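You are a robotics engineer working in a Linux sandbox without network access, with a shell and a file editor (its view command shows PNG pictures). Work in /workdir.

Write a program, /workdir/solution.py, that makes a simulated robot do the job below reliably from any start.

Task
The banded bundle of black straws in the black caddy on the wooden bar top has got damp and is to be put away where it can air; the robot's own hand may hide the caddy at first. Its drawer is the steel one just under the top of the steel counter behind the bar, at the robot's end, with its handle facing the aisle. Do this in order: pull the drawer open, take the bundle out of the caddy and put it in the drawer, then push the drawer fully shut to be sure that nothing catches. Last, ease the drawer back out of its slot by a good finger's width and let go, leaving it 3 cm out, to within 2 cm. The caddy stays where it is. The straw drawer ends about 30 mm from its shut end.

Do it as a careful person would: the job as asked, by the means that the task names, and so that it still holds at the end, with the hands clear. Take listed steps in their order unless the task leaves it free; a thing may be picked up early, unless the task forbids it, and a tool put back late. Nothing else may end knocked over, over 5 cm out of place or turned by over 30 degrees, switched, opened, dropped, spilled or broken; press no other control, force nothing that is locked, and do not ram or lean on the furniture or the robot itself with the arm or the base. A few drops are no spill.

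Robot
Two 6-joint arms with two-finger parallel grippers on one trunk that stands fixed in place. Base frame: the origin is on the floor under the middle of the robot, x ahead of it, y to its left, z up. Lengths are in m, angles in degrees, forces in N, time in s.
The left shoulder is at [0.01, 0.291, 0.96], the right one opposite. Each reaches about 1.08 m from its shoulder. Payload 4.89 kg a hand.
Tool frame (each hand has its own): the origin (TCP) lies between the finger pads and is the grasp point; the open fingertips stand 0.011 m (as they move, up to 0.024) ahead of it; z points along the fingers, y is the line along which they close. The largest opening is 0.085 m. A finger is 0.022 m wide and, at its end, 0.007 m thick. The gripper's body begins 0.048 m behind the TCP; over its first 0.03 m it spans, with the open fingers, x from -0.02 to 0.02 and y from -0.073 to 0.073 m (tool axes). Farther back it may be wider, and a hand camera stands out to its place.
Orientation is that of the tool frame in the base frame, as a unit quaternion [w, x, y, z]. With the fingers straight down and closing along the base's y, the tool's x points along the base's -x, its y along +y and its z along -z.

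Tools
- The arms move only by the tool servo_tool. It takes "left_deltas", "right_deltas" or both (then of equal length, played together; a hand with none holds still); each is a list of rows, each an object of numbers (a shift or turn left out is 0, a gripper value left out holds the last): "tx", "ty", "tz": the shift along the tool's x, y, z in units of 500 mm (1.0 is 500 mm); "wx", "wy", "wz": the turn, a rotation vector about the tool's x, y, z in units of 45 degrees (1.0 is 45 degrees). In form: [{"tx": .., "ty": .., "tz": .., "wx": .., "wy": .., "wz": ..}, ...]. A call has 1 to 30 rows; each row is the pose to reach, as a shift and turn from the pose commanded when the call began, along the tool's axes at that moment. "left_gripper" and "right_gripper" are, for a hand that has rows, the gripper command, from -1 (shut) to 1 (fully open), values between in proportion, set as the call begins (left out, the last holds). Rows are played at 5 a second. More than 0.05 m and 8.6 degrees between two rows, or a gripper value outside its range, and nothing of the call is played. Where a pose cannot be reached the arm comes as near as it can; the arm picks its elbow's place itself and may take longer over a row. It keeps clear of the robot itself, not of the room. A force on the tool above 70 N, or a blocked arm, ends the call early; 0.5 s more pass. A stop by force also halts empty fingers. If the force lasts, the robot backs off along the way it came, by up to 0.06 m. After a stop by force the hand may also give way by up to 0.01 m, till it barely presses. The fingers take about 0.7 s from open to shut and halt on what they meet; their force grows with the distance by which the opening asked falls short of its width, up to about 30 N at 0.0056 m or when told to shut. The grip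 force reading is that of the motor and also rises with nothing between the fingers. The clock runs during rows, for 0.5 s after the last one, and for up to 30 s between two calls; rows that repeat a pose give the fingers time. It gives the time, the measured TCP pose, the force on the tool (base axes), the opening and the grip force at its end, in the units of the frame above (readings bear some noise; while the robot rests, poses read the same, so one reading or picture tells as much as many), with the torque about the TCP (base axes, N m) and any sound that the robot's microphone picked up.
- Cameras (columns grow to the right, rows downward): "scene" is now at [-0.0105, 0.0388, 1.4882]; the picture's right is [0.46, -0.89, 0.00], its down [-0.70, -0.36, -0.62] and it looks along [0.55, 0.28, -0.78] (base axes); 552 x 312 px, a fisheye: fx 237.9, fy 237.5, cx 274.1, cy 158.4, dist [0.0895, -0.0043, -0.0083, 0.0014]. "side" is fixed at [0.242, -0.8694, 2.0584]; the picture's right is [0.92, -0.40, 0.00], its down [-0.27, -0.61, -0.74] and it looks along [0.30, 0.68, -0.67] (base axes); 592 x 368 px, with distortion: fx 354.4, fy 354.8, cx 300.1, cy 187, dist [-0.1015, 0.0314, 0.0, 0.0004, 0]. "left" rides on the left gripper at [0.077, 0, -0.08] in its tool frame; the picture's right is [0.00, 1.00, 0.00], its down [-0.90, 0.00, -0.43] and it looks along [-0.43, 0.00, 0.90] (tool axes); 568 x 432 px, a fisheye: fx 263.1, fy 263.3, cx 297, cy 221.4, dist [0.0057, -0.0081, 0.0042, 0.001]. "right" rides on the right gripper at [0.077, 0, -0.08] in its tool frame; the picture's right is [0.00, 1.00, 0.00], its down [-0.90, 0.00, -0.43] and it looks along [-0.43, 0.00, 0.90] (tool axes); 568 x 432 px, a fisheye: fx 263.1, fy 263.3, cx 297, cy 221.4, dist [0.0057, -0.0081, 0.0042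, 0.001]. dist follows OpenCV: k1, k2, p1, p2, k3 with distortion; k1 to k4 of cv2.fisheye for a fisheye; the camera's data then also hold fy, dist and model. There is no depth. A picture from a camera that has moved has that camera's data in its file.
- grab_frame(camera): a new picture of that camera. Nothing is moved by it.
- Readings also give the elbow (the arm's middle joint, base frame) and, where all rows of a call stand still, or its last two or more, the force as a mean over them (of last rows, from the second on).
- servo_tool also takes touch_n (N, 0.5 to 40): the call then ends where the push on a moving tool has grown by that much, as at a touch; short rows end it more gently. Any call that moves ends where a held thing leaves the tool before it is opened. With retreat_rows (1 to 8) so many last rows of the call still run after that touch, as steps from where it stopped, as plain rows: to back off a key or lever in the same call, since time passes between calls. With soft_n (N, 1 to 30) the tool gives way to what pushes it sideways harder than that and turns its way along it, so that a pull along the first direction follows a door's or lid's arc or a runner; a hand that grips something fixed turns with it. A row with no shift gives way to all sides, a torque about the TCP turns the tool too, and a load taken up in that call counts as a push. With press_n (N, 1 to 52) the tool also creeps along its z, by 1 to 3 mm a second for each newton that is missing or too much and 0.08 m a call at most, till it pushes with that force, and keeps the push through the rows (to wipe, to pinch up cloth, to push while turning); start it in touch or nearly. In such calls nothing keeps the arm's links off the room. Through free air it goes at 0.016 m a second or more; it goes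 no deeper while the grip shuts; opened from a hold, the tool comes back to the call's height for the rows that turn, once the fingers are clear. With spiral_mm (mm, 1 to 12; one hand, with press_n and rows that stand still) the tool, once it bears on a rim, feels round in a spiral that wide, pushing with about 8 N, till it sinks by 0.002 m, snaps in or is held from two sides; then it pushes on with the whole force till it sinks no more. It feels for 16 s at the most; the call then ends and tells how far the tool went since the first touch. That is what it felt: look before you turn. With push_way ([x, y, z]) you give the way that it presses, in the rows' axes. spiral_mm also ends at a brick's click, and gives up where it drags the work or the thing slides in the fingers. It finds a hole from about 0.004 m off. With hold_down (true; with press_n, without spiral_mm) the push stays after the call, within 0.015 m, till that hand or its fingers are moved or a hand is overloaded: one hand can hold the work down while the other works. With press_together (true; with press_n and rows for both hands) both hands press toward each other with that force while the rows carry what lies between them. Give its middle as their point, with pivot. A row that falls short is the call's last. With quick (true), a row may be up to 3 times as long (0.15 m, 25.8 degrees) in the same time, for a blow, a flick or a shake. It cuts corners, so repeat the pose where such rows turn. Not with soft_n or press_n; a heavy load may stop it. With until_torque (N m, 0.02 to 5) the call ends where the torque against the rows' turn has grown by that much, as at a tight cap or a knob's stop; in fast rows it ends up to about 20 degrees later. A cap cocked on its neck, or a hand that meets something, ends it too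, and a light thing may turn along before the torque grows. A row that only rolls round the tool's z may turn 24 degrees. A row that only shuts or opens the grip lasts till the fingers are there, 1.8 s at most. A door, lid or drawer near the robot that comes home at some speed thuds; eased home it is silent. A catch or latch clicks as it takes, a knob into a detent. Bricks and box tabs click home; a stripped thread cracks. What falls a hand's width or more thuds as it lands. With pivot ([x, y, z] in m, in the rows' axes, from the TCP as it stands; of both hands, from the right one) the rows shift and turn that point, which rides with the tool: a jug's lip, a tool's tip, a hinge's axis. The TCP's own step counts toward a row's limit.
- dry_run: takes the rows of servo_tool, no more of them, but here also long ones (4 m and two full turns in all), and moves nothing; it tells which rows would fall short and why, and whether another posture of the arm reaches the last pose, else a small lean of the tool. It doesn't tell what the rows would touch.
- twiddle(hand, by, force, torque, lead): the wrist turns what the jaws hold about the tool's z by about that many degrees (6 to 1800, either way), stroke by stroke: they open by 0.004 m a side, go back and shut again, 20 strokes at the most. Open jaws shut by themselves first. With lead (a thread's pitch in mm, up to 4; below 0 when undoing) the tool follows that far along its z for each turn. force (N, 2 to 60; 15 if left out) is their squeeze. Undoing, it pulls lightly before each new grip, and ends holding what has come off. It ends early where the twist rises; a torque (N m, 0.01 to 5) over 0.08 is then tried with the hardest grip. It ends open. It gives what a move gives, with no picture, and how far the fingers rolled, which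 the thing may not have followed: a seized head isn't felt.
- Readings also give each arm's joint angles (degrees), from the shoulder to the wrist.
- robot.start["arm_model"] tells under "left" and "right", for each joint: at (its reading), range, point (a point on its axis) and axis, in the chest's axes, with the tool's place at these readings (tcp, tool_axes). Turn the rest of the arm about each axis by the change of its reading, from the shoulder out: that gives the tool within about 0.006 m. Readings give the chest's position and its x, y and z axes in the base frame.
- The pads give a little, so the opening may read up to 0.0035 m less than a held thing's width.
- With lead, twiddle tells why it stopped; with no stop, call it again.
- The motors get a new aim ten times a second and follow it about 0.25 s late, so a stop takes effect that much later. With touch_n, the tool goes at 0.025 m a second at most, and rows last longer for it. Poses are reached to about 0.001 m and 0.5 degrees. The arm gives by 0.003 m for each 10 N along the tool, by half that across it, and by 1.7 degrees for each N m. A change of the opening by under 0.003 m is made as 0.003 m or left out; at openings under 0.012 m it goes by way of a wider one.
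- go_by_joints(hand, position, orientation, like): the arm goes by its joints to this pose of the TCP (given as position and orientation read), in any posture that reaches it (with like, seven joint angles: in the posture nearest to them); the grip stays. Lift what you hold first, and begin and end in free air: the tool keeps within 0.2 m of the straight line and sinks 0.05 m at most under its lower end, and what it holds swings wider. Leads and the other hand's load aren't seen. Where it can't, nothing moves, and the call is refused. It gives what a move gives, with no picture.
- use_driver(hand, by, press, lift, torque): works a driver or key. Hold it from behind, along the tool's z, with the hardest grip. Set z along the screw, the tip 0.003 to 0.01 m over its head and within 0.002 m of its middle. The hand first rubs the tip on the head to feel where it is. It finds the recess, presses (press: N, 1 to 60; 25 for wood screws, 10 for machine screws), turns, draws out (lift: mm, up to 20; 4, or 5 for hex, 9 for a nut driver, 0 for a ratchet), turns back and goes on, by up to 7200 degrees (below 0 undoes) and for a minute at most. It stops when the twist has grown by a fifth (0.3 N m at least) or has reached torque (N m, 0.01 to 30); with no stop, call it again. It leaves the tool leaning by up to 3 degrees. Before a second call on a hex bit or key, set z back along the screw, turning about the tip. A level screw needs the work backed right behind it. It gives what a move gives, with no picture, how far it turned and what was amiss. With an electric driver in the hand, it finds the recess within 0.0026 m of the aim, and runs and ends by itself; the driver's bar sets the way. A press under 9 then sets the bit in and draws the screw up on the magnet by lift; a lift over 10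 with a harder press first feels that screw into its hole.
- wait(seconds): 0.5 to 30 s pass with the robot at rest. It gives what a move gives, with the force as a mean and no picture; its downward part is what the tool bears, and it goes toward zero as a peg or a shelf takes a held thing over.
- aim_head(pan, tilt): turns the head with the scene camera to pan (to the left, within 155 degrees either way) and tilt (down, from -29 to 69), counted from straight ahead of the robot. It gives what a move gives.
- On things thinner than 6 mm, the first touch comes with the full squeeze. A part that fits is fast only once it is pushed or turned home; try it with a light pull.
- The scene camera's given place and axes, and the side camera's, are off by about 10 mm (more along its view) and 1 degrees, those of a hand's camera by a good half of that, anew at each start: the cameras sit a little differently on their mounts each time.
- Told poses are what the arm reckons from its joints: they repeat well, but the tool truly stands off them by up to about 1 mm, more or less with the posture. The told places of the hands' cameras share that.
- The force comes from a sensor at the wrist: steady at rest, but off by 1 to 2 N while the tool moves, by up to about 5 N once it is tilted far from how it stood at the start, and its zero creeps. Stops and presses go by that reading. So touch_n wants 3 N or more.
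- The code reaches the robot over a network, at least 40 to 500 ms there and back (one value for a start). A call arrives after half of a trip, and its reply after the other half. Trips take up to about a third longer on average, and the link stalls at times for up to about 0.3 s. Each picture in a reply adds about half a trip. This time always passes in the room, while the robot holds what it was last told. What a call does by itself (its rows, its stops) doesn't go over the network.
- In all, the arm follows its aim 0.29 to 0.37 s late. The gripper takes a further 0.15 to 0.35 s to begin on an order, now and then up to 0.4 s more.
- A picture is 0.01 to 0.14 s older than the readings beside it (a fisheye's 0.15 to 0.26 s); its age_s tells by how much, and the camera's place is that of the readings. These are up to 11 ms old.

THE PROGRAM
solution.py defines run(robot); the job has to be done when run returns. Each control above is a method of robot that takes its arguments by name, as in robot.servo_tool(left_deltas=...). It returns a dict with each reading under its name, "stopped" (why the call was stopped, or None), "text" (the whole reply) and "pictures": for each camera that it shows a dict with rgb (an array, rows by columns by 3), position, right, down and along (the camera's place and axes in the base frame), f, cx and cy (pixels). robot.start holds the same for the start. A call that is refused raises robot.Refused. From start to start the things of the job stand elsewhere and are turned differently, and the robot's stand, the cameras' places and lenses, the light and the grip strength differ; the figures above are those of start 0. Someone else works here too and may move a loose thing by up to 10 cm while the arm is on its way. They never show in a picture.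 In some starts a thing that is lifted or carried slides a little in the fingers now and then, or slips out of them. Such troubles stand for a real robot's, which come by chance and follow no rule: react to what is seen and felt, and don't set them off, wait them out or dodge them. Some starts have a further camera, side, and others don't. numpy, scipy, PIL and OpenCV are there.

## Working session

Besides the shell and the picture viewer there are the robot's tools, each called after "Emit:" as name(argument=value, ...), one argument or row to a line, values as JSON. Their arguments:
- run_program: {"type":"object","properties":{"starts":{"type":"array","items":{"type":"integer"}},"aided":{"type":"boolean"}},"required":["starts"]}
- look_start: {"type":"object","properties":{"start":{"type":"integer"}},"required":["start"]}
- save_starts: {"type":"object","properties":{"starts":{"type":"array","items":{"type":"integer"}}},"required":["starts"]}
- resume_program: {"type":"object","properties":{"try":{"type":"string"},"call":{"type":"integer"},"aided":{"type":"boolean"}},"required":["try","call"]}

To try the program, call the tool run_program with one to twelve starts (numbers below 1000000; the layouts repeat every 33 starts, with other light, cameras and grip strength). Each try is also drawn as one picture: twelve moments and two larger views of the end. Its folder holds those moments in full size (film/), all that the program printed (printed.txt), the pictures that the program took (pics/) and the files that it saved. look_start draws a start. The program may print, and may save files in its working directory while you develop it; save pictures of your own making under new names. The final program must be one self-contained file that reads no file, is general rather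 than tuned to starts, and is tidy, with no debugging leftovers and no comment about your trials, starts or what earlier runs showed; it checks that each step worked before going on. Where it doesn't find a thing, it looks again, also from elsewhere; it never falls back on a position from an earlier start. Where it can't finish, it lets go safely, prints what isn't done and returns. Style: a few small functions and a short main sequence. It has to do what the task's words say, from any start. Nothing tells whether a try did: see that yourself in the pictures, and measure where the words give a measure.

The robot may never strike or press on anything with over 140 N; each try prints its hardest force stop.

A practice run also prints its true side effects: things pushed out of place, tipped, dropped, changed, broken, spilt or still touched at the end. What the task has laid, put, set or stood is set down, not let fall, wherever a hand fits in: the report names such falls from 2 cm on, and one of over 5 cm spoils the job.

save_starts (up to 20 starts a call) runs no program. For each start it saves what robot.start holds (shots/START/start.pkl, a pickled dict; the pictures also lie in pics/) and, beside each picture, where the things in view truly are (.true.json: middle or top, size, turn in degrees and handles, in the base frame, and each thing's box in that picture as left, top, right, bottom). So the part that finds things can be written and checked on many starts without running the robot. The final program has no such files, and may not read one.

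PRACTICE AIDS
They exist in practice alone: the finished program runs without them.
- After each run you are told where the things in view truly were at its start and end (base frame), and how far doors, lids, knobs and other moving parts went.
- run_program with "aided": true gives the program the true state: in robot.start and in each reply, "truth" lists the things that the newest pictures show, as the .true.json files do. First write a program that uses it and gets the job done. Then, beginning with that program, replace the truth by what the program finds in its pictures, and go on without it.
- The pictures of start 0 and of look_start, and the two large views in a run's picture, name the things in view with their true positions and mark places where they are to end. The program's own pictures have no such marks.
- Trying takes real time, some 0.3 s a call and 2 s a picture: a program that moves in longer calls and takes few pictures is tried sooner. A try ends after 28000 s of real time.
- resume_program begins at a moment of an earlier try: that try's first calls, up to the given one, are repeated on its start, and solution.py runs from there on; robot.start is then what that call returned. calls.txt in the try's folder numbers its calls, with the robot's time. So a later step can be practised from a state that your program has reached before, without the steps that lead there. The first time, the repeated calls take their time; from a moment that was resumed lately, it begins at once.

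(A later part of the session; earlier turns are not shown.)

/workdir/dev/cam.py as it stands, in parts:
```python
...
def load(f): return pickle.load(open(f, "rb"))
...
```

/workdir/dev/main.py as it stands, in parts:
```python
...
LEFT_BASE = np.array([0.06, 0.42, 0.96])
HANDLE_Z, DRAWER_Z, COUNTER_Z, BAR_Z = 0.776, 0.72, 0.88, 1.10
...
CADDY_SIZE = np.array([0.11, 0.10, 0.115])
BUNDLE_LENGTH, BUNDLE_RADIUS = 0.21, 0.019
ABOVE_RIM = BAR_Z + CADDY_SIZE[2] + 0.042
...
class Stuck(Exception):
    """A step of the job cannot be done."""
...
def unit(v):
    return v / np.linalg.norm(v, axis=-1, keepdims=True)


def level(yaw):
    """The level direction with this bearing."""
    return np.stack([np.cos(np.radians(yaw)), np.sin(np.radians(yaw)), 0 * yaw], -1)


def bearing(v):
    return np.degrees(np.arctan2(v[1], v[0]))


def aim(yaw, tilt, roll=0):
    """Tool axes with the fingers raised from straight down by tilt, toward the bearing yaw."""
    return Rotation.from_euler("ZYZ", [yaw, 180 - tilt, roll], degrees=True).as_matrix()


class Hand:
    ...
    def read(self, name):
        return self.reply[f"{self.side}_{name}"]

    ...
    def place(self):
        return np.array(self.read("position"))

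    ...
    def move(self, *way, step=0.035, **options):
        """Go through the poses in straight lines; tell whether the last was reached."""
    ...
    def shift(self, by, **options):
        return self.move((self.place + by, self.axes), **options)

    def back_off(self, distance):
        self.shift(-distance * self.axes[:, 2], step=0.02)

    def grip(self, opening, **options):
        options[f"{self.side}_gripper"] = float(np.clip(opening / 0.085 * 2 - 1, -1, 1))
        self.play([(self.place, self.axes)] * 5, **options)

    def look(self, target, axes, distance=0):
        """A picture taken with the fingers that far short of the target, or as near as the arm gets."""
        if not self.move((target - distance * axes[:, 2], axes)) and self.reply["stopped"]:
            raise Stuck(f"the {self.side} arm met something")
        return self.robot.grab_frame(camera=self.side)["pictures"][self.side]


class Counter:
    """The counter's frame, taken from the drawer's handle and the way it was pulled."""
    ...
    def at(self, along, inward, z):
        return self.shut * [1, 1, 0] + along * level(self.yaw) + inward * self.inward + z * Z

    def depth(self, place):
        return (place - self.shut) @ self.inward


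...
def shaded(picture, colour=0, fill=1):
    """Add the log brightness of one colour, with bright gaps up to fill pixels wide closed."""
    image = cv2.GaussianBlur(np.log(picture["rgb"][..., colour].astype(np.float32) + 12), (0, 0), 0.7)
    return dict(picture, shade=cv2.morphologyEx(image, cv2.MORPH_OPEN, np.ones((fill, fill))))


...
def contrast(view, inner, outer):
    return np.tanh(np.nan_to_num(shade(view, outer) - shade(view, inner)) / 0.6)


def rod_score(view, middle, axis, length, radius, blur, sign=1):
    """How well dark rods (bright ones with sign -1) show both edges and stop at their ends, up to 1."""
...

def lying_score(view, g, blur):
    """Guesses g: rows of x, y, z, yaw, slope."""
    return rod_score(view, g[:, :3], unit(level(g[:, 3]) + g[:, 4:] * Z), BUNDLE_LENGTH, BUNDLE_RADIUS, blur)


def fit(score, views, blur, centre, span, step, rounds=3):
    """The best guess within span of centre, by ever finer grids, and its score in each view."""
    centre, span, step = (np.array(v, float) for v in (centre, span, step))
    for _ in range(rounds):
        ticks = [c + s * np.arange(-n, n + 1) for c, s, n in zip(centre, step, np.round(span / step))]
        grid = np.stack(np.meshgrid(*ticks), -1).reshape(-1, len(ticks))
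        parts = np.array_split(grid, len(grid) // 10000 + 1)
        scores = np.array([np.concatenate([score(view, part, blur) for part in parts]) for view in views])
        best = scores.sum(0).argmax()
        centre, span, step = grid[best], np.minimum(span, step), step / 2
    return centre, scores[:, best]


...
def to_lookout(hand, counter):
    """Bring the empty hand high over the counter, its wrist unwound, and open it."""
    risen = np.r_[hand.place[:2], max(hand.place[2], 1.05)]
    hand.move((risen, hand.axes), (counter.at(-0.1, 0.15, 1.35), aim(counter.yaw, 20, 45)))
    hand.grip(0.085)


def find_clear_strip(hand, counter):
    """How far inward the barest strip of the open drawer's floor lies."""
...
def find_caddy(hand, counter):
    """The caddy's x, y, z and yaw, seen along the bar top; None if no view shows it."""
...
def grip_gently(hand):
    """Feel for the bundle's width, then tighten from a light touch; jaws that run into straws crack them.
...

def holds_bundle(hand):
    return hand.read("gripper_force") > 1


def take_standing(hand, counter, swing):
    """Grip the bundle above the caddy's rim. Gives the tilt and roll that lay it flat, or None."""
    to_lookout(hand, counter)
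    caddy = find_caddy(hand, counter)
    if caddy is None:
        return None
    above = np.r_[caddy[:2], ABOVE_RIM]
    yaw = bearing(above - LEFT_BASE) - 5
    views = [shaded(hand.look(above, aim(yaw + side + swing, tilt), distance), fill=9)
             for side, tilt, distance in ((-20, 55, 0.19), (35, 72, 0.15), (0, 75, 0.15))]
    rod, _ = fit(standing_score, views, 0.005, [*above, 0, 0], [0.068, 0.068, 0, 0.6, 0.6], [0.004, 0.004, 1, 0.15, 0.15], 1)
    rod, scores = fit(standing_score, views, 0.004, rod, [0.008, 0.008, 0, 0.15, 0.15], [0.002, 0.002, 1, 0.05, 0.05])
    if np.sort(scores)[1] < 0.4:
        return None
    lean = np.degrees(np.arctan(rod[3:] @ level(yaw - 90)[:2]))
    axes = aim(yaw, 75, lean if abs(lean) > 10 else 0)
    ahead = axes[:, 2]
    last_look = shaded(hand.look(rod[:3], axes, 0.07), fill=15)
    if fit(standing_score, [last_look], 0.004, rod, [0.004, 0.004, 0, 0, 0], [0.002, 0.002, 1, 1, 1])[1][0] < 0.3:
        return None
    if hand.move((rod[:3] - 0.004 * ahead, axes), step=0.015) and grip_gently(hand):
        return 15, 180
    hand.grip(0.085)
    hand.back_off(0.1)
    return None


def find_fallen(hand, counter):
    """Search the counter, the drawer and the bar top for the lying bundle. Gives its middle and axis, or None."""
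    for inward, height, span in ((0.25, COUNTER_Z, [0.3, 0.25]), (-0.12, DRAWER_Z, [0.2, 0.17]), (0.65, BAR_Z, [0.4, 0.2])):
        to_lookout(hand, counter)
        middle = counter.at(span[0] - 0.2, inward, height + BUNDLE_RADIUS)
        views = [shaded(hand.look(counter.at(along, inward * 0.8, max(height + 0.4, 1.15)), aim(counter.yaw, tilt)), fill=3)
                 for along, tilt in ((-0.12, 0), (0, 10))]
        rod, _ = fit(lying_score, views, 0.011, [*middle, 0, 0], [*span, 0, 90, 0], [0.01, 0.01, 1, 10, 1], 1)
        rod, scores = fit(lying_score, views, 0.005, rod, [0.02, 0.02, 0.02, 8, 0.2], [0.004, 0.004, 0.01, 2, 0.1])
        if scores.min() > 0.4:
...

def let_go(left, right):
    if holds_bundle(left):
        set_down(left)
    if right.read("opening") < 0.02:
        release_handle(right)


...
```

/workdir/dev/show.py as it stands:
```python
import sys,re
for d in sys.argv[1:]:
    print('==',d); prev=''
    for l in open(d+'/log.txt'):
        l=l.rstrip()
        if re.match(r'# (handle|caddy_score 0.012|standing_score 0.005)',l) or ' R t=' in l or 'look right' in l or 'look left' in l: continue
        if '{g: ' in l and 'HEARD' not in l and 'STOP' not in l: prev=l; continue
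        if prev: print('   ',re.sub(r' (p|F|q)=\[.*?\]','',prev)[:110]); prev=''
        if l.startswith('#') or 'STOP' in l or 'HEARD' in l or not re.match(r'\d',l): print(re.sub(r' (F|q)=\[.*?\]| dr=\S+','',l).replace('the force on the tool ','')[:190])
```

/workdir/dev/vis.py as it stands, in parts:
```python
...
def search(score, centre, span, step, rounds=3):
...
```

View /tmp/a.png

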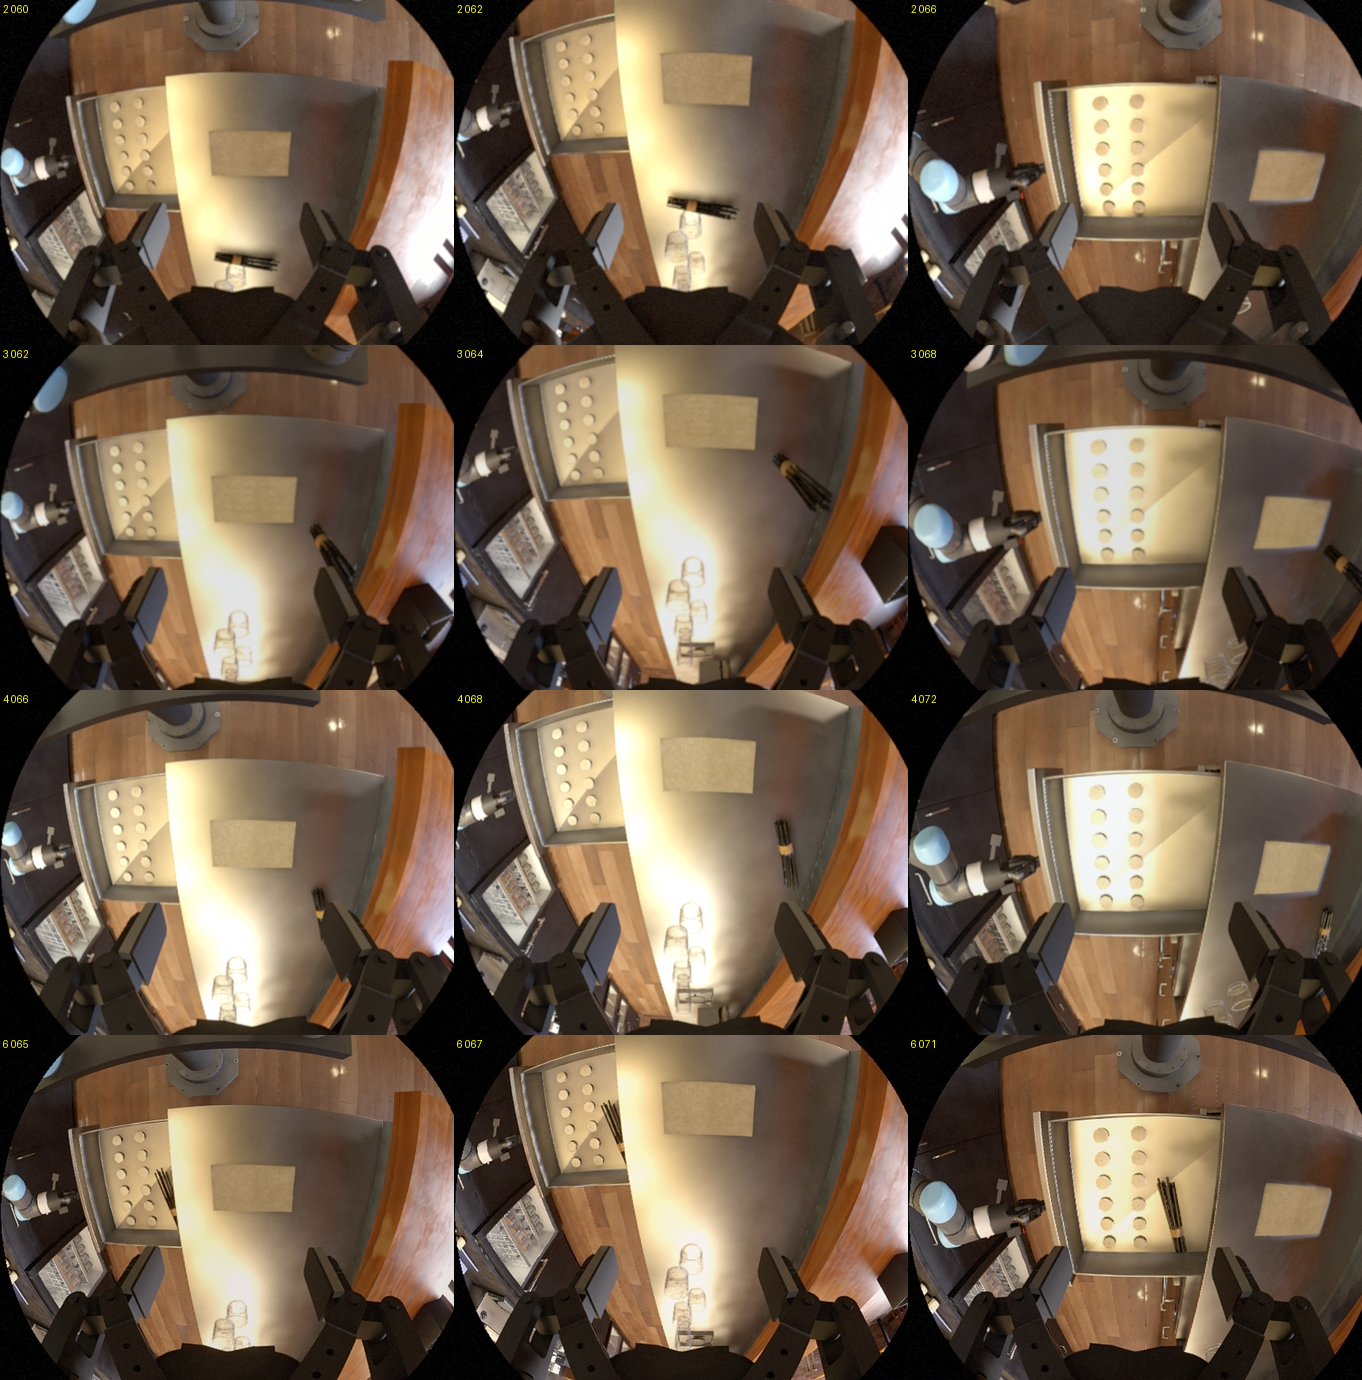

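```bash
cd /workdir/dev && python - <<'E'
s=open('main.py').read()
a=s.index('def lying_score'); b=s.index('def fit(')
s=s[:a]+'''def bundle_pose(g):
    """Middles and axes of bundles from rows of x, y, the height of what they rest on, yaw, pitch."""
    up, flat = np.sin(np.radians(g[..., 4:])), np.cos(np.radians(g[..., 4:]))
    middle = g[..., :3] + (np.abs(up) * BUNDLE_LENGTH / 2 + flat * BUNDLE_RADIUS) * Z
    return middle, flat * level(g[..., 3]) + up * Z


def bundle_score(view, g, blur):
    """Guesses g as for bundle_pose: a dark rod with a light band between its middle and its end."""
    middle, axis = bundle_pose(g)
    band = middle + BAND_OFFSET * axis + 0.8 * BUNDLE_RADIUS * unit(view["position"] - middle)
    banded = np.minimum(contrast(view, band - 0.032 * axis, band), contrast(view, band + 0.032 * axis, band))
    return 0.65 * rod_score(view, middle, axis, BUNDLE_LENGTH, BUNDLE_RADIUS, blur) + 0.35 * banded


'''+s[b:]
s=s.replace('BUNDLE_LENGTH, BUNDLE_RADIUS = 0.21, 0.019','BUNDLE_LENGTH, BUNDLE_RADIUS, BAND_OFFSET = 0.21, 0.019, 0.037')
a=s.index('def holds_bundle'); b=s.index('def let_go')
s=s[:a]+'''def holds_bundle(hand):
    return hand.read("gripper_force") > 2.5


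def carry(hand, place, axes, step):
    """Move with the bundle, tightening a grip that slackens; tell whether it is still held."""
    arrived = hand.move((place, axes), step=step)
    if not holds_bundle(hand):
        hand.grip(hand.read("opening") - 0.004)
        return holds_bundle(hand) and carry(hand, place, axes, step)
    if not arrived:
        raise Stuck("the arm cannot carry the bundle to the drawer")
    return True


def take_from_caddy(hand, counter, swing):
    """Lift the bundle out of the caddy. Gives the tilt and roll that lay it flat, or None."""
    to_lookout(hand, counter)
    caddy = find_caddy(hand, counter)
    if caddy is None:
        return None
    above = np.r_[caddy[:2], ABOVE_RIM]
    yaw = bearing(above - LEFT_BASE) - 5
    views = [shaded(hand.look(above, aim(yaw + side + swing, tilt), distance), fill=9)
             for side, tilt, distance in ((-20, 55, 0.19), (35, 72, 0.15), (0, 75, 0.15))]
    rod, _ = fit(standing_score, views, 0.005, [*above, 0, 0], [0.068, 0.068, 0, 0.6, 0.6], [0.004, 0.004, 1, 0.15, 0.15], 1)
    rod, scores = fit(standing_score, views, 0.004, rod, [0.008, 0.008, 0, 0.15, 0.15], [0.002, 0.002, 1, 0.05, 0.05])
    if np.median(scores) < 0.4:
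        return None
    lean = np.degrees(np.arctan(rod[3:] @ level(yaw - 90)[:2]))
    axes = aim(yaw, 75, lean if abs(lean) > 10 else 0)
    last_look = shaded(hand.look(rod[:3], axes, 0.07), fill=15)
    if fit(standing_score, [last_look], 0.004, rod, [0.004, 0.004, 0, 0, 0], [0.002, 0.002, 1, 1, 1])[1][0] < 0.3:
        return None
    if hand.move((rod[:3] - 0.004 * axes[:, 2], axes), step=0.015) and grip_gently(hand):
        off_wall = np.clip(above - rod[:3], -0.012, 0.012)
        return (15, 180) if carry(hand, hand.place + off_wall + 0.15 * Z, axes, 0.015) else None
    hand.grip(0.085)
    hand.back_off(0.1)
    return None


def axes_for_fallen(counter, middle, axis):
    """Tool axes across the bundle, from above, leaning so as to reach it and to keep off the furniture."""
    away = (middle - LEFT_BASE) * [1, 1, 0]
    lean = np.clip(4 * (np.linalg.norm(away) - 0.8), abs(axis[2]), 1) * unit(away)
    if middle[2] < COUNTER_Z:
        lean += 2.5 * (middle - counter.at(0, -0.14, middle[2]))
    elif middle[2] < BAR_Z:
        lean += 4.5 * max(counter.depth(middle) - 0.23, 0) * counter.inward
    ahead = unit(lean - Z)
    across = unit(np.cross(axis * np.sign(axis @ (unit(away) + Z)), ahead))
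    return np.c_[np.cross(across, ahead), across, ahead]


def find_fallen(hand, counter, swing):
    """Search the counter, the drawer and the bar top for the bundle. Gives its middle and axis, or None."""
    for along, inward, height, span in ((0.1, 0.22, COUNTER_Z, [0.32, 0.2]), (0, -0.12, DRAWER_Z, [0.16, 0.16]),
                                        (0.15, 0.65, BAR_Z, [0.4, 0.18])):
        to_lookout(hand, counter)
        area = counter.at(along, inward, height)
        views = [shaded(hand.look(area, aim(counter.yaw + swing, 15), 0.42), fill=2)]
        guess, scores = fit(bundle_score, views, 0.011, [*area, 0, -30], [*span, 0, 180, 60], [0.01, 0.01, 1, 10, 30], 1)
        if scores[0] > 0.45:
            middle, axis = bundle_pose(guess)
            views.append(shaded(hand.look(middle, axes_for_fallen(counter, middle, axis), 0.22), fill=4))
            guess, scores = fit(bundle_score, views, 0.005, guess, [0.03, 0.03, 0, 12, 30], [0.005, 0.005, 1, 4, 10])
            if scores[1] > 0.5:
                return bundle_pose(guess)
    return None


def take_fallen(hand, counter, swing):
    """Pick the bundle up where it has fallen. Gives the tilt and roll that lay it flat, or None."""
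    found = find_fallen(hand, counter, swing)
    if found is None:
        return None
    middle, axis = found
    axes = axes_for_fallen(counter, middle, axis)
    ahead = axes[:, 2]
    hand.grip(0.06)
    if hand.move((middle - 0.2 * ahead, axes)):
        hand.shift(0.205 * ahead, step=0.004, touch_n=4)
        hand.back_off(0.003)
        if (middle - hand.place) @ ahead < 0.025 and grip_gently(hand):
            slant = np.degrees(np.arcsin(abs(axis @ ahead)))
            hold = (min(slant, 15), 180 if abs(axis[2]) > 0.7 else 0)
            return hold if carry(hand, middle - 0.2 * ahead, axes, 0.015) else None
        hand.grip(0.06)
        hand.move((middle - 0.2 * ahead, axes))
    return None


def set_down(hand):
    """Lower the bundle until it bears, let go and rise."""
    hand.move((np.r_[hand.place[:2], DRAWER_Z], hand.axes), step=0.003, touch_n=4)
    hand.grip(0.056)
    hand.shift(0.25 * Z)


def lay_in_drawer(hand, counter, strip, tilt, roll):
    """Carry the bundle over the counter and lay it along the strip; tell whether it is seen lying there."""
    flat = aim(counter.yaw, tilt, roll)
    way = [(counter.at(0, 0.13, 1.04), aim(counter.yaw, 20, roll / 2), 0.03),
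           (counter.at(-0.05, strip, 1), flat, 0.03), (counter.at(-0.05, strip, DRAWER_Z + 0.08), flat, 0.015)]
    if hand.place[2] > BAR_Z + 0.1:
        way.insert(0, (counter.at(0.03, 0.24, 1.35), aim(counter.yaw - 10, 50), 0.03))
    if not all(carry(hand, *leg) for leg in way):
        return False
    set_down(hand)
    views = [shaded(hand.look(hand.place, hand.axes), fill=3)]
    laid = [*counter.at(-0.02, strip, DRAWER_Z), 0, 0]
    return fit(bundle_score, views, 0.006, laid, [0.08, 0.05, 0, 180, 0], [0.008, 0.004, 1, 5, 1])[1][0] > 0.5


def stow_bundle(hand, counter):
    """Take the bundle from the caddy, or from where it has fallen, until it lies in the drawer."""
    strip = find_clear_strip(hand, counter)
    for swing in (0, -12, 12, 0, -12):
        hold = take_from_caddy(hand, counter, swing) or take_fallen(hand, counter, swing)
        if hold and lay_in_drawer(hand, counter, strip, *hold):
            return
    raise Stuck("the bundle could not be found and held")


'''+s[b:]
open('main.py','w').write(s)
E
cat > t4.py <<'E'
from cam import *; from mont import mont
import glob, re, time, main as M
np.set_printoptions(precision=3,suppress=True,linewidth=200)
for s,ns in ((2,(60,62,66)),(3,(62,64,68)),(4,(66,68,72)),(6,(65,67,71)),(5,(62,64))):
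    d=f'../runs/013_start{s}'
    L=open(d+'/log.txt').read().split('\n'); P=lambda l:np.array(eval(re.search(r'p=(\[.*?\])',l)[1]))
    C=M.Counter(None,P([l for l in L if 'soft_n: 3' in l][0]),P([l for l in L if 'soft_n: 6' in l][0]))
    fs=sorted(glob.glob(d+'/v*_left.pkl'))
    for k,n in enumerate(ns):
        if k==0: continue
        f=min(fs,key=lambda f:abs(int(f[-12:-9])-n)); D=load(f)
        b=[(t['centre'],t['tilt'],t['yaw']) for t in D['truth'] if t['name']=='banded straw bundle']
        along, inward, height, span=((0.1, 0.22, M.COUNTER_Z, [0.32, 0.2]), (0, -0.12, M.DRAWER_Z, [0.16, 0.16]))[k-1]
        t=time.time()
        g,sc=M.fit(M.bundle_score, [M.shaded(D['pic'],fill=2)], 0.011, [*C.at(along,inward,height), 0, -30], [*span, 0, 180, 60], [0.01, 0.01, 1, 10, 30], 1)
        print(s,n,g,sc,b,round(time.time()-t,1))
for d in sorted(glob.glob('../runs/01[012]_start*'))[::2]:
    L=open(d+'/log.txt').read().split('\n')
    C=M.Counter(None,P([l for l in L if 'soft_n: 3' in l][0]),P([l for l in L if 'soft_n: 6' in l][0]))
    D=load(sorted(glob.glob(d+'/v*_left.pkl'))[-1]); b=[(t['centre'],t['tilt'],t['yaw']) for t in D['truth'] if t['name']=='banded straw bundle']
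    print(d[-7:],*M.fit(M.bundle_score, [M.shaded(D['pic'],fill=3)], 0.006, [*C.at(-0.02,-0.045,M.DRAWER_Z),0,0], [0.08, 0.05, 0, 180, 0], [0.008, 0.004, 1, 5, 1]),b)
E
python t4.py
```

```text
2 62 [   0.908    0.112    0.88  -130.      30.   ] [0.5] [([0.972, 0.113, 0.898], 89, 165.0)] 3.0
2 66 [   0.587   -0.398    0.72  -140.     -60.   ] [0.426] [([0.972, 0.113, 0.898], 89, 165.0)] 1.3
3 64 [   0.585    0.403    0.88  -120.     -60.   ] [0.6] [([0.58, 0.385, 0.985], 0, 153.0)] 2.5
3 68 [   0.504   -0.297    0.72  -130.     -60.   ] [0.389] [([0.58, 0.385, 0.985], 0, 153.0)] 1.1
4 68 [ 0.673  0.544  0.88  10.    30.   ] [0.542] [([0.77, 0.587, 0.898], 89, 112.0)] 2.6
4 72 [  0.622  -0.145   0.72  -50.    -60.   ] [0.357] [([0.77, 0.587, 0.898], 89, 112.0)] 1.0
6 67 [  0.551   0.094   0.88  -60.    -60.   ] [0.567] [([0.642, 0.01, 0.738], 89, -77.0)] 2.6
6 71 [  0.63    0.014   0.72   10.    -30.   ] [0.81] [([0.642, 0.01, 0.738], 89, -77.0)] 1.1
5 64 [  0.711  -0.018   0.88  120.     30.   ] [0.861] [([0.729, -0.016, 0.9], 90, 26.0)] 2.7
start11 [ 0.605 -0.157  0.72  -1.25   0.   ] [0.971] [([0.617, -0.161, 0.738], 89, -89.0)]
start13 [ 0.655 -0.104  0.72  -2.5    0.   ] [0.931] [([0.669, -0.105, 0.738], 89, 89.0)]
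start15 [ 0.661 -0.155  0.72   0.     0.   ] [0.957] [([0.669, -0.158, 0.738], 89, -89.0)]
start17 [ 0.564 -0.105  0.72   0.     0.   ] [0.967] [([0.561, -0.113, 0.738], 89, -89.0)]
start19 [ 0.671 -0.206  0.72  -2.5    0.   ] [0.917] [([0.661, -0.205, 0.738], 89, 89.0)]
start34 [ 0.552 -0.012  0.72   0.     0.   ] [0.96] [([0.558, -0.012, 0.738], 89, -89.0)]
start36 [ 0.508 -0.059  0.72   0.     0.   ] [0.962] [([0.509, -0.06, 0.738], 89, -89.0)]
start38 [ 0.651 -0.206  0.72  -1.25   0.   ] [0.917] [([0.664, -0.206, 0.738], 89, 88.0)]
_start9 [ 0.656 -0.216  0.72   0.     0.   ] [0.974] [([0.665, -0.212, 0.738], 89, -88.0)]
```

```bash
cd /workdir/dev && python - <<'E'
s=open('main.py').read()
s=s.replace("[*area, 0, -30], [*span, 0, 180, 60], [0.01, 0.01, 1, 10, 30], 1)","[*area, 0, 0], [*span, 0, 180, 90], [0.01, 0.01, 1, 10, 90], 1)")
s=s.replace("""            guess, scores = fit(bundle_score, views, 0.005, guess, [0.03, 0.03, 0, 12, 30], [0.005, 0.005, 1, 4, 10])
""","""            guess, scores = fit(bundle_score, views, 0.006, guess, [0.048, 0.048, 0, 18, 48], [0.006, 0.006, 1, 6, 12])
""")
s=s.replace("""    return 0.65 * rod_score(view, middle, axis, BUNDLE_LENGTH, BUNDLE_RADIUS, blur) + 0.35 * banded
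""","""    propped = np.abs(np.sin(np.radians(2 * g[:, 4])))
    return 0.65 * rod_score(view, middle, axis, BUNDLE_LENGTH, BUNDLE_RADIUS, blur) + 0.35 * banded - 0.1 * propped
""")
open('main.py','w').write(s)
E
cat > resume.py <<'E'

def open_drawer(hand):
    shut = hand.place + 0.352 * Y
    return Counter(np.r_[shut, 0], shut, hand.place)
find_clear_strip = lambda *a: -0.044
E
cat main.py wrap.py resume.py > ../solution.py
```

```text
(no output)
```

Emit:
resume_program(
  try="runs/013_start3",
  call=50,
  aided=true,
)

```text
start 3: the program ran to its end; ended at 242 s after 60 calls; force stops 0; side effects: none; picture: runs/014_start3/film.png
truly, at the start (base frame, m): straw drawer middle [0.52, 0.182, 0.755], slid to 0.0 (shut 0.0, open 0.36); banded straw bundle middle [0.647, 0.578, 1.209], turned -179.0 degrees
truly, at the end (base frame, m): straw drawer middle [0.52, 0.154, 0.755], slid to 0.0287 (shut 0.0, open 0.36); banded straw bundle middle [0.47, 0.26, 0.738], turned -90.0 degrees; tea light middle [0.551, 0.101, 0.727], turned -178.0 degrees; tea light middle [0.61, 0.1, 0.727], turned -180.0 degrees; tea light middle [0.49, 0.1, 0.727], turned -176.0 degrees; tea light middle [0.67, 0.102, 0.727], turned -176.0 degrees; tea light middle [0.431, 0.101, 0.727], turned 172.0 degrees; bar towel middle [0.504, 0.22, 0.881], its own corners [[0.561, 0.321, 0.881], [0.558, 0.32, 0.883], [0.557, 0.121, 0.883], [0.559, 0.12, 0.881]], 55% lying open; tea light middle [0.371, 0.101, 0.727], turned 179.0 degrees; tea light middle [0.55, 0.19, 0.727], turned -178.0 degrees; tea light middle [0.61, 0.19, 0.727], turned -173.0 degrees; tea light middle [0.49, 0.191, 0.727], turned -177.0 degrees; tea light middle [0.67, 0.191, 0.727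], turned 179.0 degrees; tea light middle [0.431, 0.192, 0.727], turned -177.0 degrees; tea light middle [0.37, 0.191, 0.727], turned -180.0 degrees; glasswasher program dial middle [0.9, -0.003, 0.647], turned to 0.0 degrees (shut 0.0, open 240.0)
truly, parts that move: straw drawer slides from 0 (shut) to 360 (open) mm: 0 at the start, 0 to 353.1 on the way, 28.7 at the end; glasswasher program dial turns from 0 (shut) to 240 (open) degrees: 0 at the start, 0 to 0 on the way, 0 at the end; cleaning cupboard door turns from 0 (shut) to 100 (open) degrees: 0 at the start, 0 to 0 on the way, 0 at the end
```

Emit:
resume_program(
  try="runs/013_start6",
  call=53,
  aided=true,
)

```text
start 6: the program ran to its end; ended at 269 s after 60 calls; force stops 0; side effects: none; picture: runs/015_start6/film.png
truly, at the start (base frame, m): straw drawer middle [0.57, 0.232, 0.755], slid to 0.0 (shut 0.0, open 0.36); banded straw bundle middle [0.839, 0.816, 1.209], turned -179.0 degrees
truly, at the end (base frame, m): straw drawer middle [0.57, 0.204, 0.755], slid to 0.028 (shut 0.0, open 0.36); banded straw bundle middle [0.523, 0.309, 0.738], turned -91.0 degrees; tea light middle [0.601, 0.152, 0.727], turned -178.0 degrees; tea light middle [0.66, 0.151, 0.727], turned -180.0 degrees; tea light middle [0.54, 0.151, 0.727], turned -176.0 degrees; tea light middle [0.72, 0.152, 0.727], turned -176.0 degrees; tea light middle [0.481, 0.152, 0.727], turned 172.0 degrees; bar towel middle [0.554, 0.27, 0.881], its own corners [[0.611, 0.371, 0.881], [0.608, 0.37, 0.883], [0.607, 0.171, 0.883], [0.609, 0.17, 0.881]], 55% lying open; tea light middle [0.421, 0.152, 0.727], turned 179.0 degrees; tea light middle [0.602, 0.239, 0.727], turned -178.0 degrees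; tea light middle [0.66, 0.241, 0.727], turned -173.0 degrees; tea light middle [0.538, 0.241, 0.727], turned -174.0 degrees; tea light middle [0.72, 0.242, 0.727], turned 179.0 degrees; tea light middle [0.481, 0.242, 0.727], turned -177.0 degrees; tea light middle [0.42, 0.242, 0.727], turned -180.0 degrees; glasswasher program dial middle [0.95, 0.047, 0.647], turned to 0.0 degrees (shut 0.0, open 240.0)
truly, parts that move: straw drawer slides from 0 (shut) to 360 (open) mm: 0 at the start, 0 to 352 on the way, 28 at the end; glasswasher program dial turns from 0 (shut) to 240 (open) degrees: 0 at the start, 0 to 0 on the way, 0 at the end; cleaning cupboard door turns from 0 (shut) to 100 (open) degrees: 0 at the start, 0 to 0 on the way, 0 at the end
```

Emit:
resume_program(
  try="runs/013_start2",
  call=48,
  aided=true,
)

```text
start 2: the program ran to its end; ended at 503 s after 168 calls; force stops 0; side effects: straws was dropped, not set down; banded straw bundle was let fall 39 cm into its place; picture: runs/016_start2/film.png
truly, at the start (base frame, m): straw drawer middle [0.62, 0.082, 0.755], slid to 0.0 (shut 0.0, open 0.36); banded straw bundle middle [1.0, 0.478, 1.209], turned -179.0 degrees
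truly, at the end (base frame, m): straw drawer middle [0.62, -0.267, 0.755], slid to 0.3494 (shut 0.0, open 0.36); banded straw bundle middle [0.945, 0.115, 0.898], turned 165.0 degrees; straw drawer top [0.62, -0.185, 0.72], turned 0.0 degrees; used water glass middle [1.02, 0.08, 0.918], turned 108.0 degrees; used whisky glass middle [1.14, 0.03, 0.924], turned 156.0 degrees; tea light middle [0.59, -0.32, 0.727], turned -176.0 degrees; tea light middle [0.651, -0.319, 0.727], turned -178.0 degrees; tea light middle [0.53, -0.319, 0.727], turned 172.0 degrees; tea light middle [0.71, -0.32, 0.727], turned -180.0 degrees; tea light middle [0.77, -0.319, 0.727], turned -176.0 degrees; tea light middle [0.59, -0.23, 0.727], turned -177.0 degrees; tea light middle [0.65, -0.23, 0.727], turned -178.0 degrees; used water glass middle [1.26, 0.099, 0.918], turned -117.0 degrees; bar towel middle [0.604, 0.12, 0.881], its own corners [[0.661, 0.221, 0.881], [0.658, 0.22, 0.883], [0.657, 0.021, 0.883], [0.659, 0.02, 0.881]], 55% lying open; tea light middle [0.71, -0.23, 0.727], turned -173.0 degrees; tea light middle [0.53, -0.229, 0.727], turned -177.0 degrees
truly, parts that move: straw drawer slides from 0 (shut) to 360 (open) mm: 0 at the start, 0 to 352 on the way, 349.4 at the end; glasswasher program dial turns from 0 (shut) to 240 (open) degrees: 0 at the start, 0 to 0 on the way, 0 at the end; cleaning cupboard door turns from 0 (shut) to 100 (open) degrees: 0 at the start, 0 to 0 on the way, 0 at the end
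Stopped: the arm cannot carry the bundle to the drawer. Not done: put the bundle in it, push it shut, leave it 3 cm out.
```

```bash
cd /workdir/dev && python show.py ../runs/016_start2 | cut -c1-185 | head -n 50; tail -n 6 ../runs/016_start2/log.txt | cut -c1-260; python show.py ../runs/014_start3 ../runs/015_start6 | grep -E "bundle_score|==|STOP|HEARD" | cut -c1-185
```

```text
== ../runs/016_start2
    2 L t=107 5 {g: 0.085} op=0.0852 gf=0.0 B=[0.972, 0.113, 0.898] tilt=89 yaw=165.0 dr=0.3518
# caddy_score 0.005 [0.9983 0.4925 1.1575 0.    ] [0.7] 0.0s
# standing_score 0.004 [0.9279 0.5025 1.257  0.175  0.1   ] [0.28 0.22 0.21] 0.1s
    12 L t=131 5 {g: 0.085} op=0.0852 gf=0.0 B=[0.972, 0.113, 0.898] tilt=89 yaw=165.0 dr=0.3516
# bundle_score 0.011 [   0.9471    0.1105    0.88   -100.        0.    ] [0.94] 1.6s
# bundle_score 0.006 [   0.9591    0.121     0.88   -103.        0.    ] [0.86 0.75] 0.2s
    17 L t=142 5 {g: 0.06} op=0.0605 gf=0.1 B=[0.972, 0.113, 0.898] tilt=89 yaw=165.0 dr=0.3515
20 L t=154 22 {touch_n: 4} p=[0.9374, 0.1222, 0.9404] op=0.0605 gf=0.0 B=[0.972, 0.113, 0.898] tilt=89 yaw=165.0 STOP in row 12 (left hand): changed by as much as was asked; the
    22 L t=157 5 {g: 0.06} op=0.0605 gf=0.1 B=[0.972, 0.113, 0.898] tilt=89 yaw=165.0 dr=0.3513
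    25 L t=165 5 {g: 0.085} op=0.0852 gf=0.0 B=[0.972, 0.113, 0.898] tilt=89 yaw=165.0 dr=0.351
# caddy_score 0.005 [0.9933 0.4925 1.1575 0.    ] [0.72] 0.0s
# standing_score 0.004 [ 0.9298  0.5495  1.257  -0.525   0.6625] [ 0.71 -0.15  0.06] 0.1s
    35 L t=189 5 {g: 0.085} op=0.0852 gf=0.1 B=[0.972, 0.113, 0.898] tilt=89 yaw=165.0 dr=0.3508
# bundle_score 0.011 [   0.9471    0.1105    0.88   -100.        0.    ] [0.94] 1.4s
# bundle_score 0.006 [   0.9591    0.1165    0.88   -106.        0.    ] [0.84 0.77] 0.2s
    40 L t=199 5 {g: 0.06} op=0.0605 gf=0.0 B=[0.972, 0.113, 0.898] tilt=89 yaw=165.0 dr=0.3508
43 L t=211 22 {touch_n: 4} p=[0.9407, 0.115, 0.9331] op=0.0605 gf=0.0 B=[0.972, 0.113, 0.898] tilt=89 yaw=165.0 STOP in row 14 (left hand): changed by as much as was asked; the
    45 L t=214 5 {g: 0.06} op=0.0605 gf=0.2 B=[0.972, 0.113, 0.898] tilt=89 yaw=165.0 dr=0.3508
    48 L t=222 5 {g: 0.085} op=0.0852 gf=0.1 B=[0.972, 0.113, 0.898] tilt=89 yaw=165.0 dr=0.3505
# caddy_score 0.005 [0.9933 0.4938 1.1575 0.    ] [0.72] 0.0s
# standing_score 0.004 [ 0.9608  0.4622  1.257  -0.125  -0.15  ] [0.04 0.27 0.15] 0.1s
    58 L t=244 5 {g: 0.085} op=0.0852 gf=0.1 B=[0.972, 0.113, 0.898] tilt=89 yaw=165.0 dr=0.3503
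# bundle_score 0.011 [   0.9471    0.1105    0.88   -100.        0.    ] [0.92] 1.4s
# bundle_score 0.006 [   0.9576    0.1165    0.88   -103.        0.    ] [0.83 0.74] 0.2s
    63 L t=255 5 {g: 0.06} op=0.0605 gf=0.0 B=[0.972, 0.113, 0.898] tilt=89 yaw=165.0 dr=0.3503
66 L t=267 22 {touch_n: 4} p=[0.9397, 0.115, 0.9319] op=0.0605 gf=0.1 B=[0.972, 0.113, 0.898] tilt=89 yaw=165.0 STOP in row 14 (left hand): changed by as much as was asked; the
    68 L t=270 5 {g: 0.06} op=0.0605 gf=0.1 B=[0.972, 0.113, 0.898] tilt=89 yaw=165.0 dr=0.3503
    71 L t=278 5 {g: 0.085} op=0.0852 gf=0.1 B=[0.972, 0.113, 0.898] tilt=89 yaw=165.0 dr=0.3502
# caddy_score 0.005 [ 0.9971  0.4925  1.1575 -3.75  ] [0.71] 0.0s
# standing_score 0.004 [0.9271 0.5015 1.257  0.1125 0.1375] [0.27 0.22 0.22] 0.1s
    81 L t=301 5 {g: 0.085} op=0.0852 gf=0.0 B=[0.972, 0.113, 0.898] tilt=89 yaw=165.0 dr=0.3501
# bundle_score 0.011 [   0.9471    0.1105    0.88   -100.        0.    ] [0.93] 1.5s
# bundle_score 0.006 [   0.9576    0.1165    0.88   -104.5       0.    ] [0.88 0.74] 0.2s
    86 L t=312 5 {g: 0.06} op=0.0605 gf=0.0 B=[0.972, 0.113, 0.898] tilt=89 yaw=165.0 dr=0.35
89 L t=325 22 {touch_n: 4} p=[0.9484, 0.1162, 0.9128] op=0.0605 gf=0.1 B=[0.972, 0.113, 0.898] tilt=89 yaw=165.0 STOP in row 19 (left hand): changed by as much as was asked; the
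    116 L t=384 5 {g: 0.06} op=0.0605 gf=0.1 B=[0.966, 0.113, 0.898] tilt=89 yaw=165.0 dr=0.35
117 L t=385 5  p=[0.9349, 0.117, 0.9369] op=0.0605 gf=0.0 B=[0.966, 0.113, 0.898] tilt=89 yaw=165.0 STOP in row 3 (left hand): the arm was blocked; the commanded pose is now the measure
    119 L t=392 5 {g: 0.085} op=0.0852 gf=0.0 B=[0.966, 0.113, 0.898] tilt=89 yaw=165.0 dr=0.3497
# caddy_score 0.005 [ 0.9989  0.4925  1.1575 -3.75  ] [0.7] 0.0s
# standing_score 0.004 [ 0.9353  0.549   1.257  -0.45    0.6625] [ 0.7  -0.14  0.06] 0.1s
    129 L t=416 5 {g: 0.085} op=0.0852 gf=0.0 B=[0.966, 0.113, 0.898] tilt=89 yaw=165.0 dr=0.3494
# bundle_score 0.011 [   0.9471    0.1105    0.88   -100.        0.    ] [0.93] 1.5s
# bundle_score 0.006 [   0.9501    0.1165    0.88   -104.5       0.    ] [0.89 0.7 ] 0.2s
    134 L t=426 5 {g: 0.06} op=0.0605 gf=0.1 B=[0.966, 0.113, 0.898] tilt=89 yaw=165.0 dr=0.3494
137 L t=438 22 {touch_n: 4} p=[0.9431, 0.1169, 0.913] op=0.0605 gf=0.2 B=[0.966, 0.113, 0.898] tilt=89 yaw=165.0 STOP in row 19 (left hand): changed by as much as was asked; the
    162 L t=492 5 {g: 0.0291} op=0.0324 gf=9.1 B=[0.958, 0.115, 0.898] tilt=89 yaw=166.0 dr=0.3492
163 L t=494 12  p=[0.9306, 0.118, 0.9328] op=0.0324 gf=8.5 B=[0.945, 0.118, 0.908] tilt=89 yaw=165.0 STOP in row 4 (left hand): the arm was blocked; the commanded pose is now the measur
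164 L t=496 30 {touch_n: 4} p=[0.93, 0.1154, 0.923] op=0.0324 gf=8.6 B=[0.944, 0.115, 0.898] tilt=89 yaw=165.0 STOP in row 6 (left hand): changed by as much as was asked; the c
    165 L t=498 5 {g: 0.056} op=0.0564 gf=0.2 B=[0.945, 0.115, 0.898] tilt=89 yaw=165.0 dr=0.3494
163 L t=494 12  p=[0.9306, 0.118, 0.9328] op=0.0324 gf=8.5 F=[0.7, 0.6, -0.6] q=[9.9, 51.9, 0.0, 56.8, 137.4, 86.9, -94.2] B=[0.945, 0.118, 0.908] tilt=89 yaw=165.0 dr=0.3496 STOP in row 4 (left hand): the arm was blocked; the commanded pose is now the measure
164 L t=496 30 {touch_n: 4} p=[0.93, 0.1154, 0.923] op=0.0324 gf=8.6 F=[1.4, 0.5, 2.6] q=[10.1, 52.5, 0.0, 57.3, 138.5, 86.9, -94.2] B=[0.944, 0.115, 0.898] tilt=89 yaw=165.0 dr=0.3494 STOP in row 6 (left hand): the force on the tool changed by as much as was 
165 L t=498 5 {g: 0.056} p=[0.9302, 0.1153, 0.9231] op=0.0564 gf=0.2 F=[0.7, 0.7, 0.1] q=[10.1, 52.5, 0.0, 57.3, 138.5, 86.8, -94.3] B=[0.945, 0.115, 0.898] tilt=89 yaw=165.0 dr=0.3494  
166 L t=499 8  p=[0.9309, 0.1177, 0.933] op=0.0564 gf=0.0 F=[1.0, 0.9, 0.0] q=[9.9, 51.9, 0.0, 56.7, 137.4, 86.9, -94.3] B=[0.945, 0.115, 0.898] tilt=89 yaw=165.0 dr=0.3494 STOP in row 3 (left hand): the arm was blocked; the commanded pose is now the measured 
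167 R t=502 5 {g: 0.03} p=[0.6178, -0.4685, 0.7808] op=0.0304 gf=0.1 F=[-0.2, -2.4, -0.1] q=[-36.3, 39.6, 0.0, 100.8, 99.9, 49.5, -52.4] B=[0.945, 0.115, 0.898] tilt=89 yaw=165.0 dr=0.3494  
168 R t=503 4  p=[0.6182, -0.5336, 0.828] op=0.0304 gf=0.1 F=[-0.4, -2.9, -0.6] q=[-41.0, 37.8, 0.0, 93.6, 88.2, 52.6, -56.9] B=[0.945, 0.115, 0.898] tilt=89 yaw=165.0 dr=0.3494  
== ../runs/014_start3
# bundle_score 0.011 [   0.5726    0.3913    0.88   -180.      -90.    ] [0.65] 1.7s
# bundle_score 0.006 [   0.5756    0.3898    0.88   -207.      -90.    ] [0.67 0.82] 0.2s
20 L t=142 22 {touch_n: 4} p=[0.5744, 0.3803, 0.9872] op=0.0603 gf=0.1 B=[0.58, 0.385, 0.985] tilt=0 yaw=153.0 STOP in row 22 (left hand): the arm was blocked (forearm on something outs
45 L t=202 27 {touch_n: 4} p=[0.4726, -0.0629, 0.7505] op=0.0348 gf=11.2 B=[0.47, -0.063, 0.738] tilt=89 yaw=-89.0 STOP in row 19 (left hand): changed by as much as was asked; the
# bundle_score 0.006 [ 0.4746 -0.0657  0.72    0.      0.    ] [0.87] 0.2s
== ../runs/015_start6
# bundle_score 0.011 [0.6095 0.0723 0.88   0.     0.    ] [0.4] 1.9s
# bundle_score 0.011 [ 0.6595  0.0223  0.72   20.      0.    ] [0.79] 0.5s
# bundle_score 0.006 [ 0.6505  0.0163  0.72   14.      0.    ] [0.79 0.84] 0.2s
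24 L t=179 22 {touch_n: 4} p=[0.6491, 0.0133, 0.7483] op=0.06 gf=0.0 B=[0.642, 0.011, 0.738] tilt=89 yaw=-77.0 STOP in row 21 (left hand): changed by as much as was asked; the
45 L t=229 27 {touch_n: 4} p=[0.5287, -0.0121, 0.7528] op=0.0372 gf=5.9 B=[0.523, -0.012, 0.739] tilt=89 yaw=-91.0 STOP in row 18 (left hand): changed by as much as was asked; the
# bundle_score 0.006 [ 0.5275 -0.0117  0.72    0.      0.    ] [0.97] 0.2s
```

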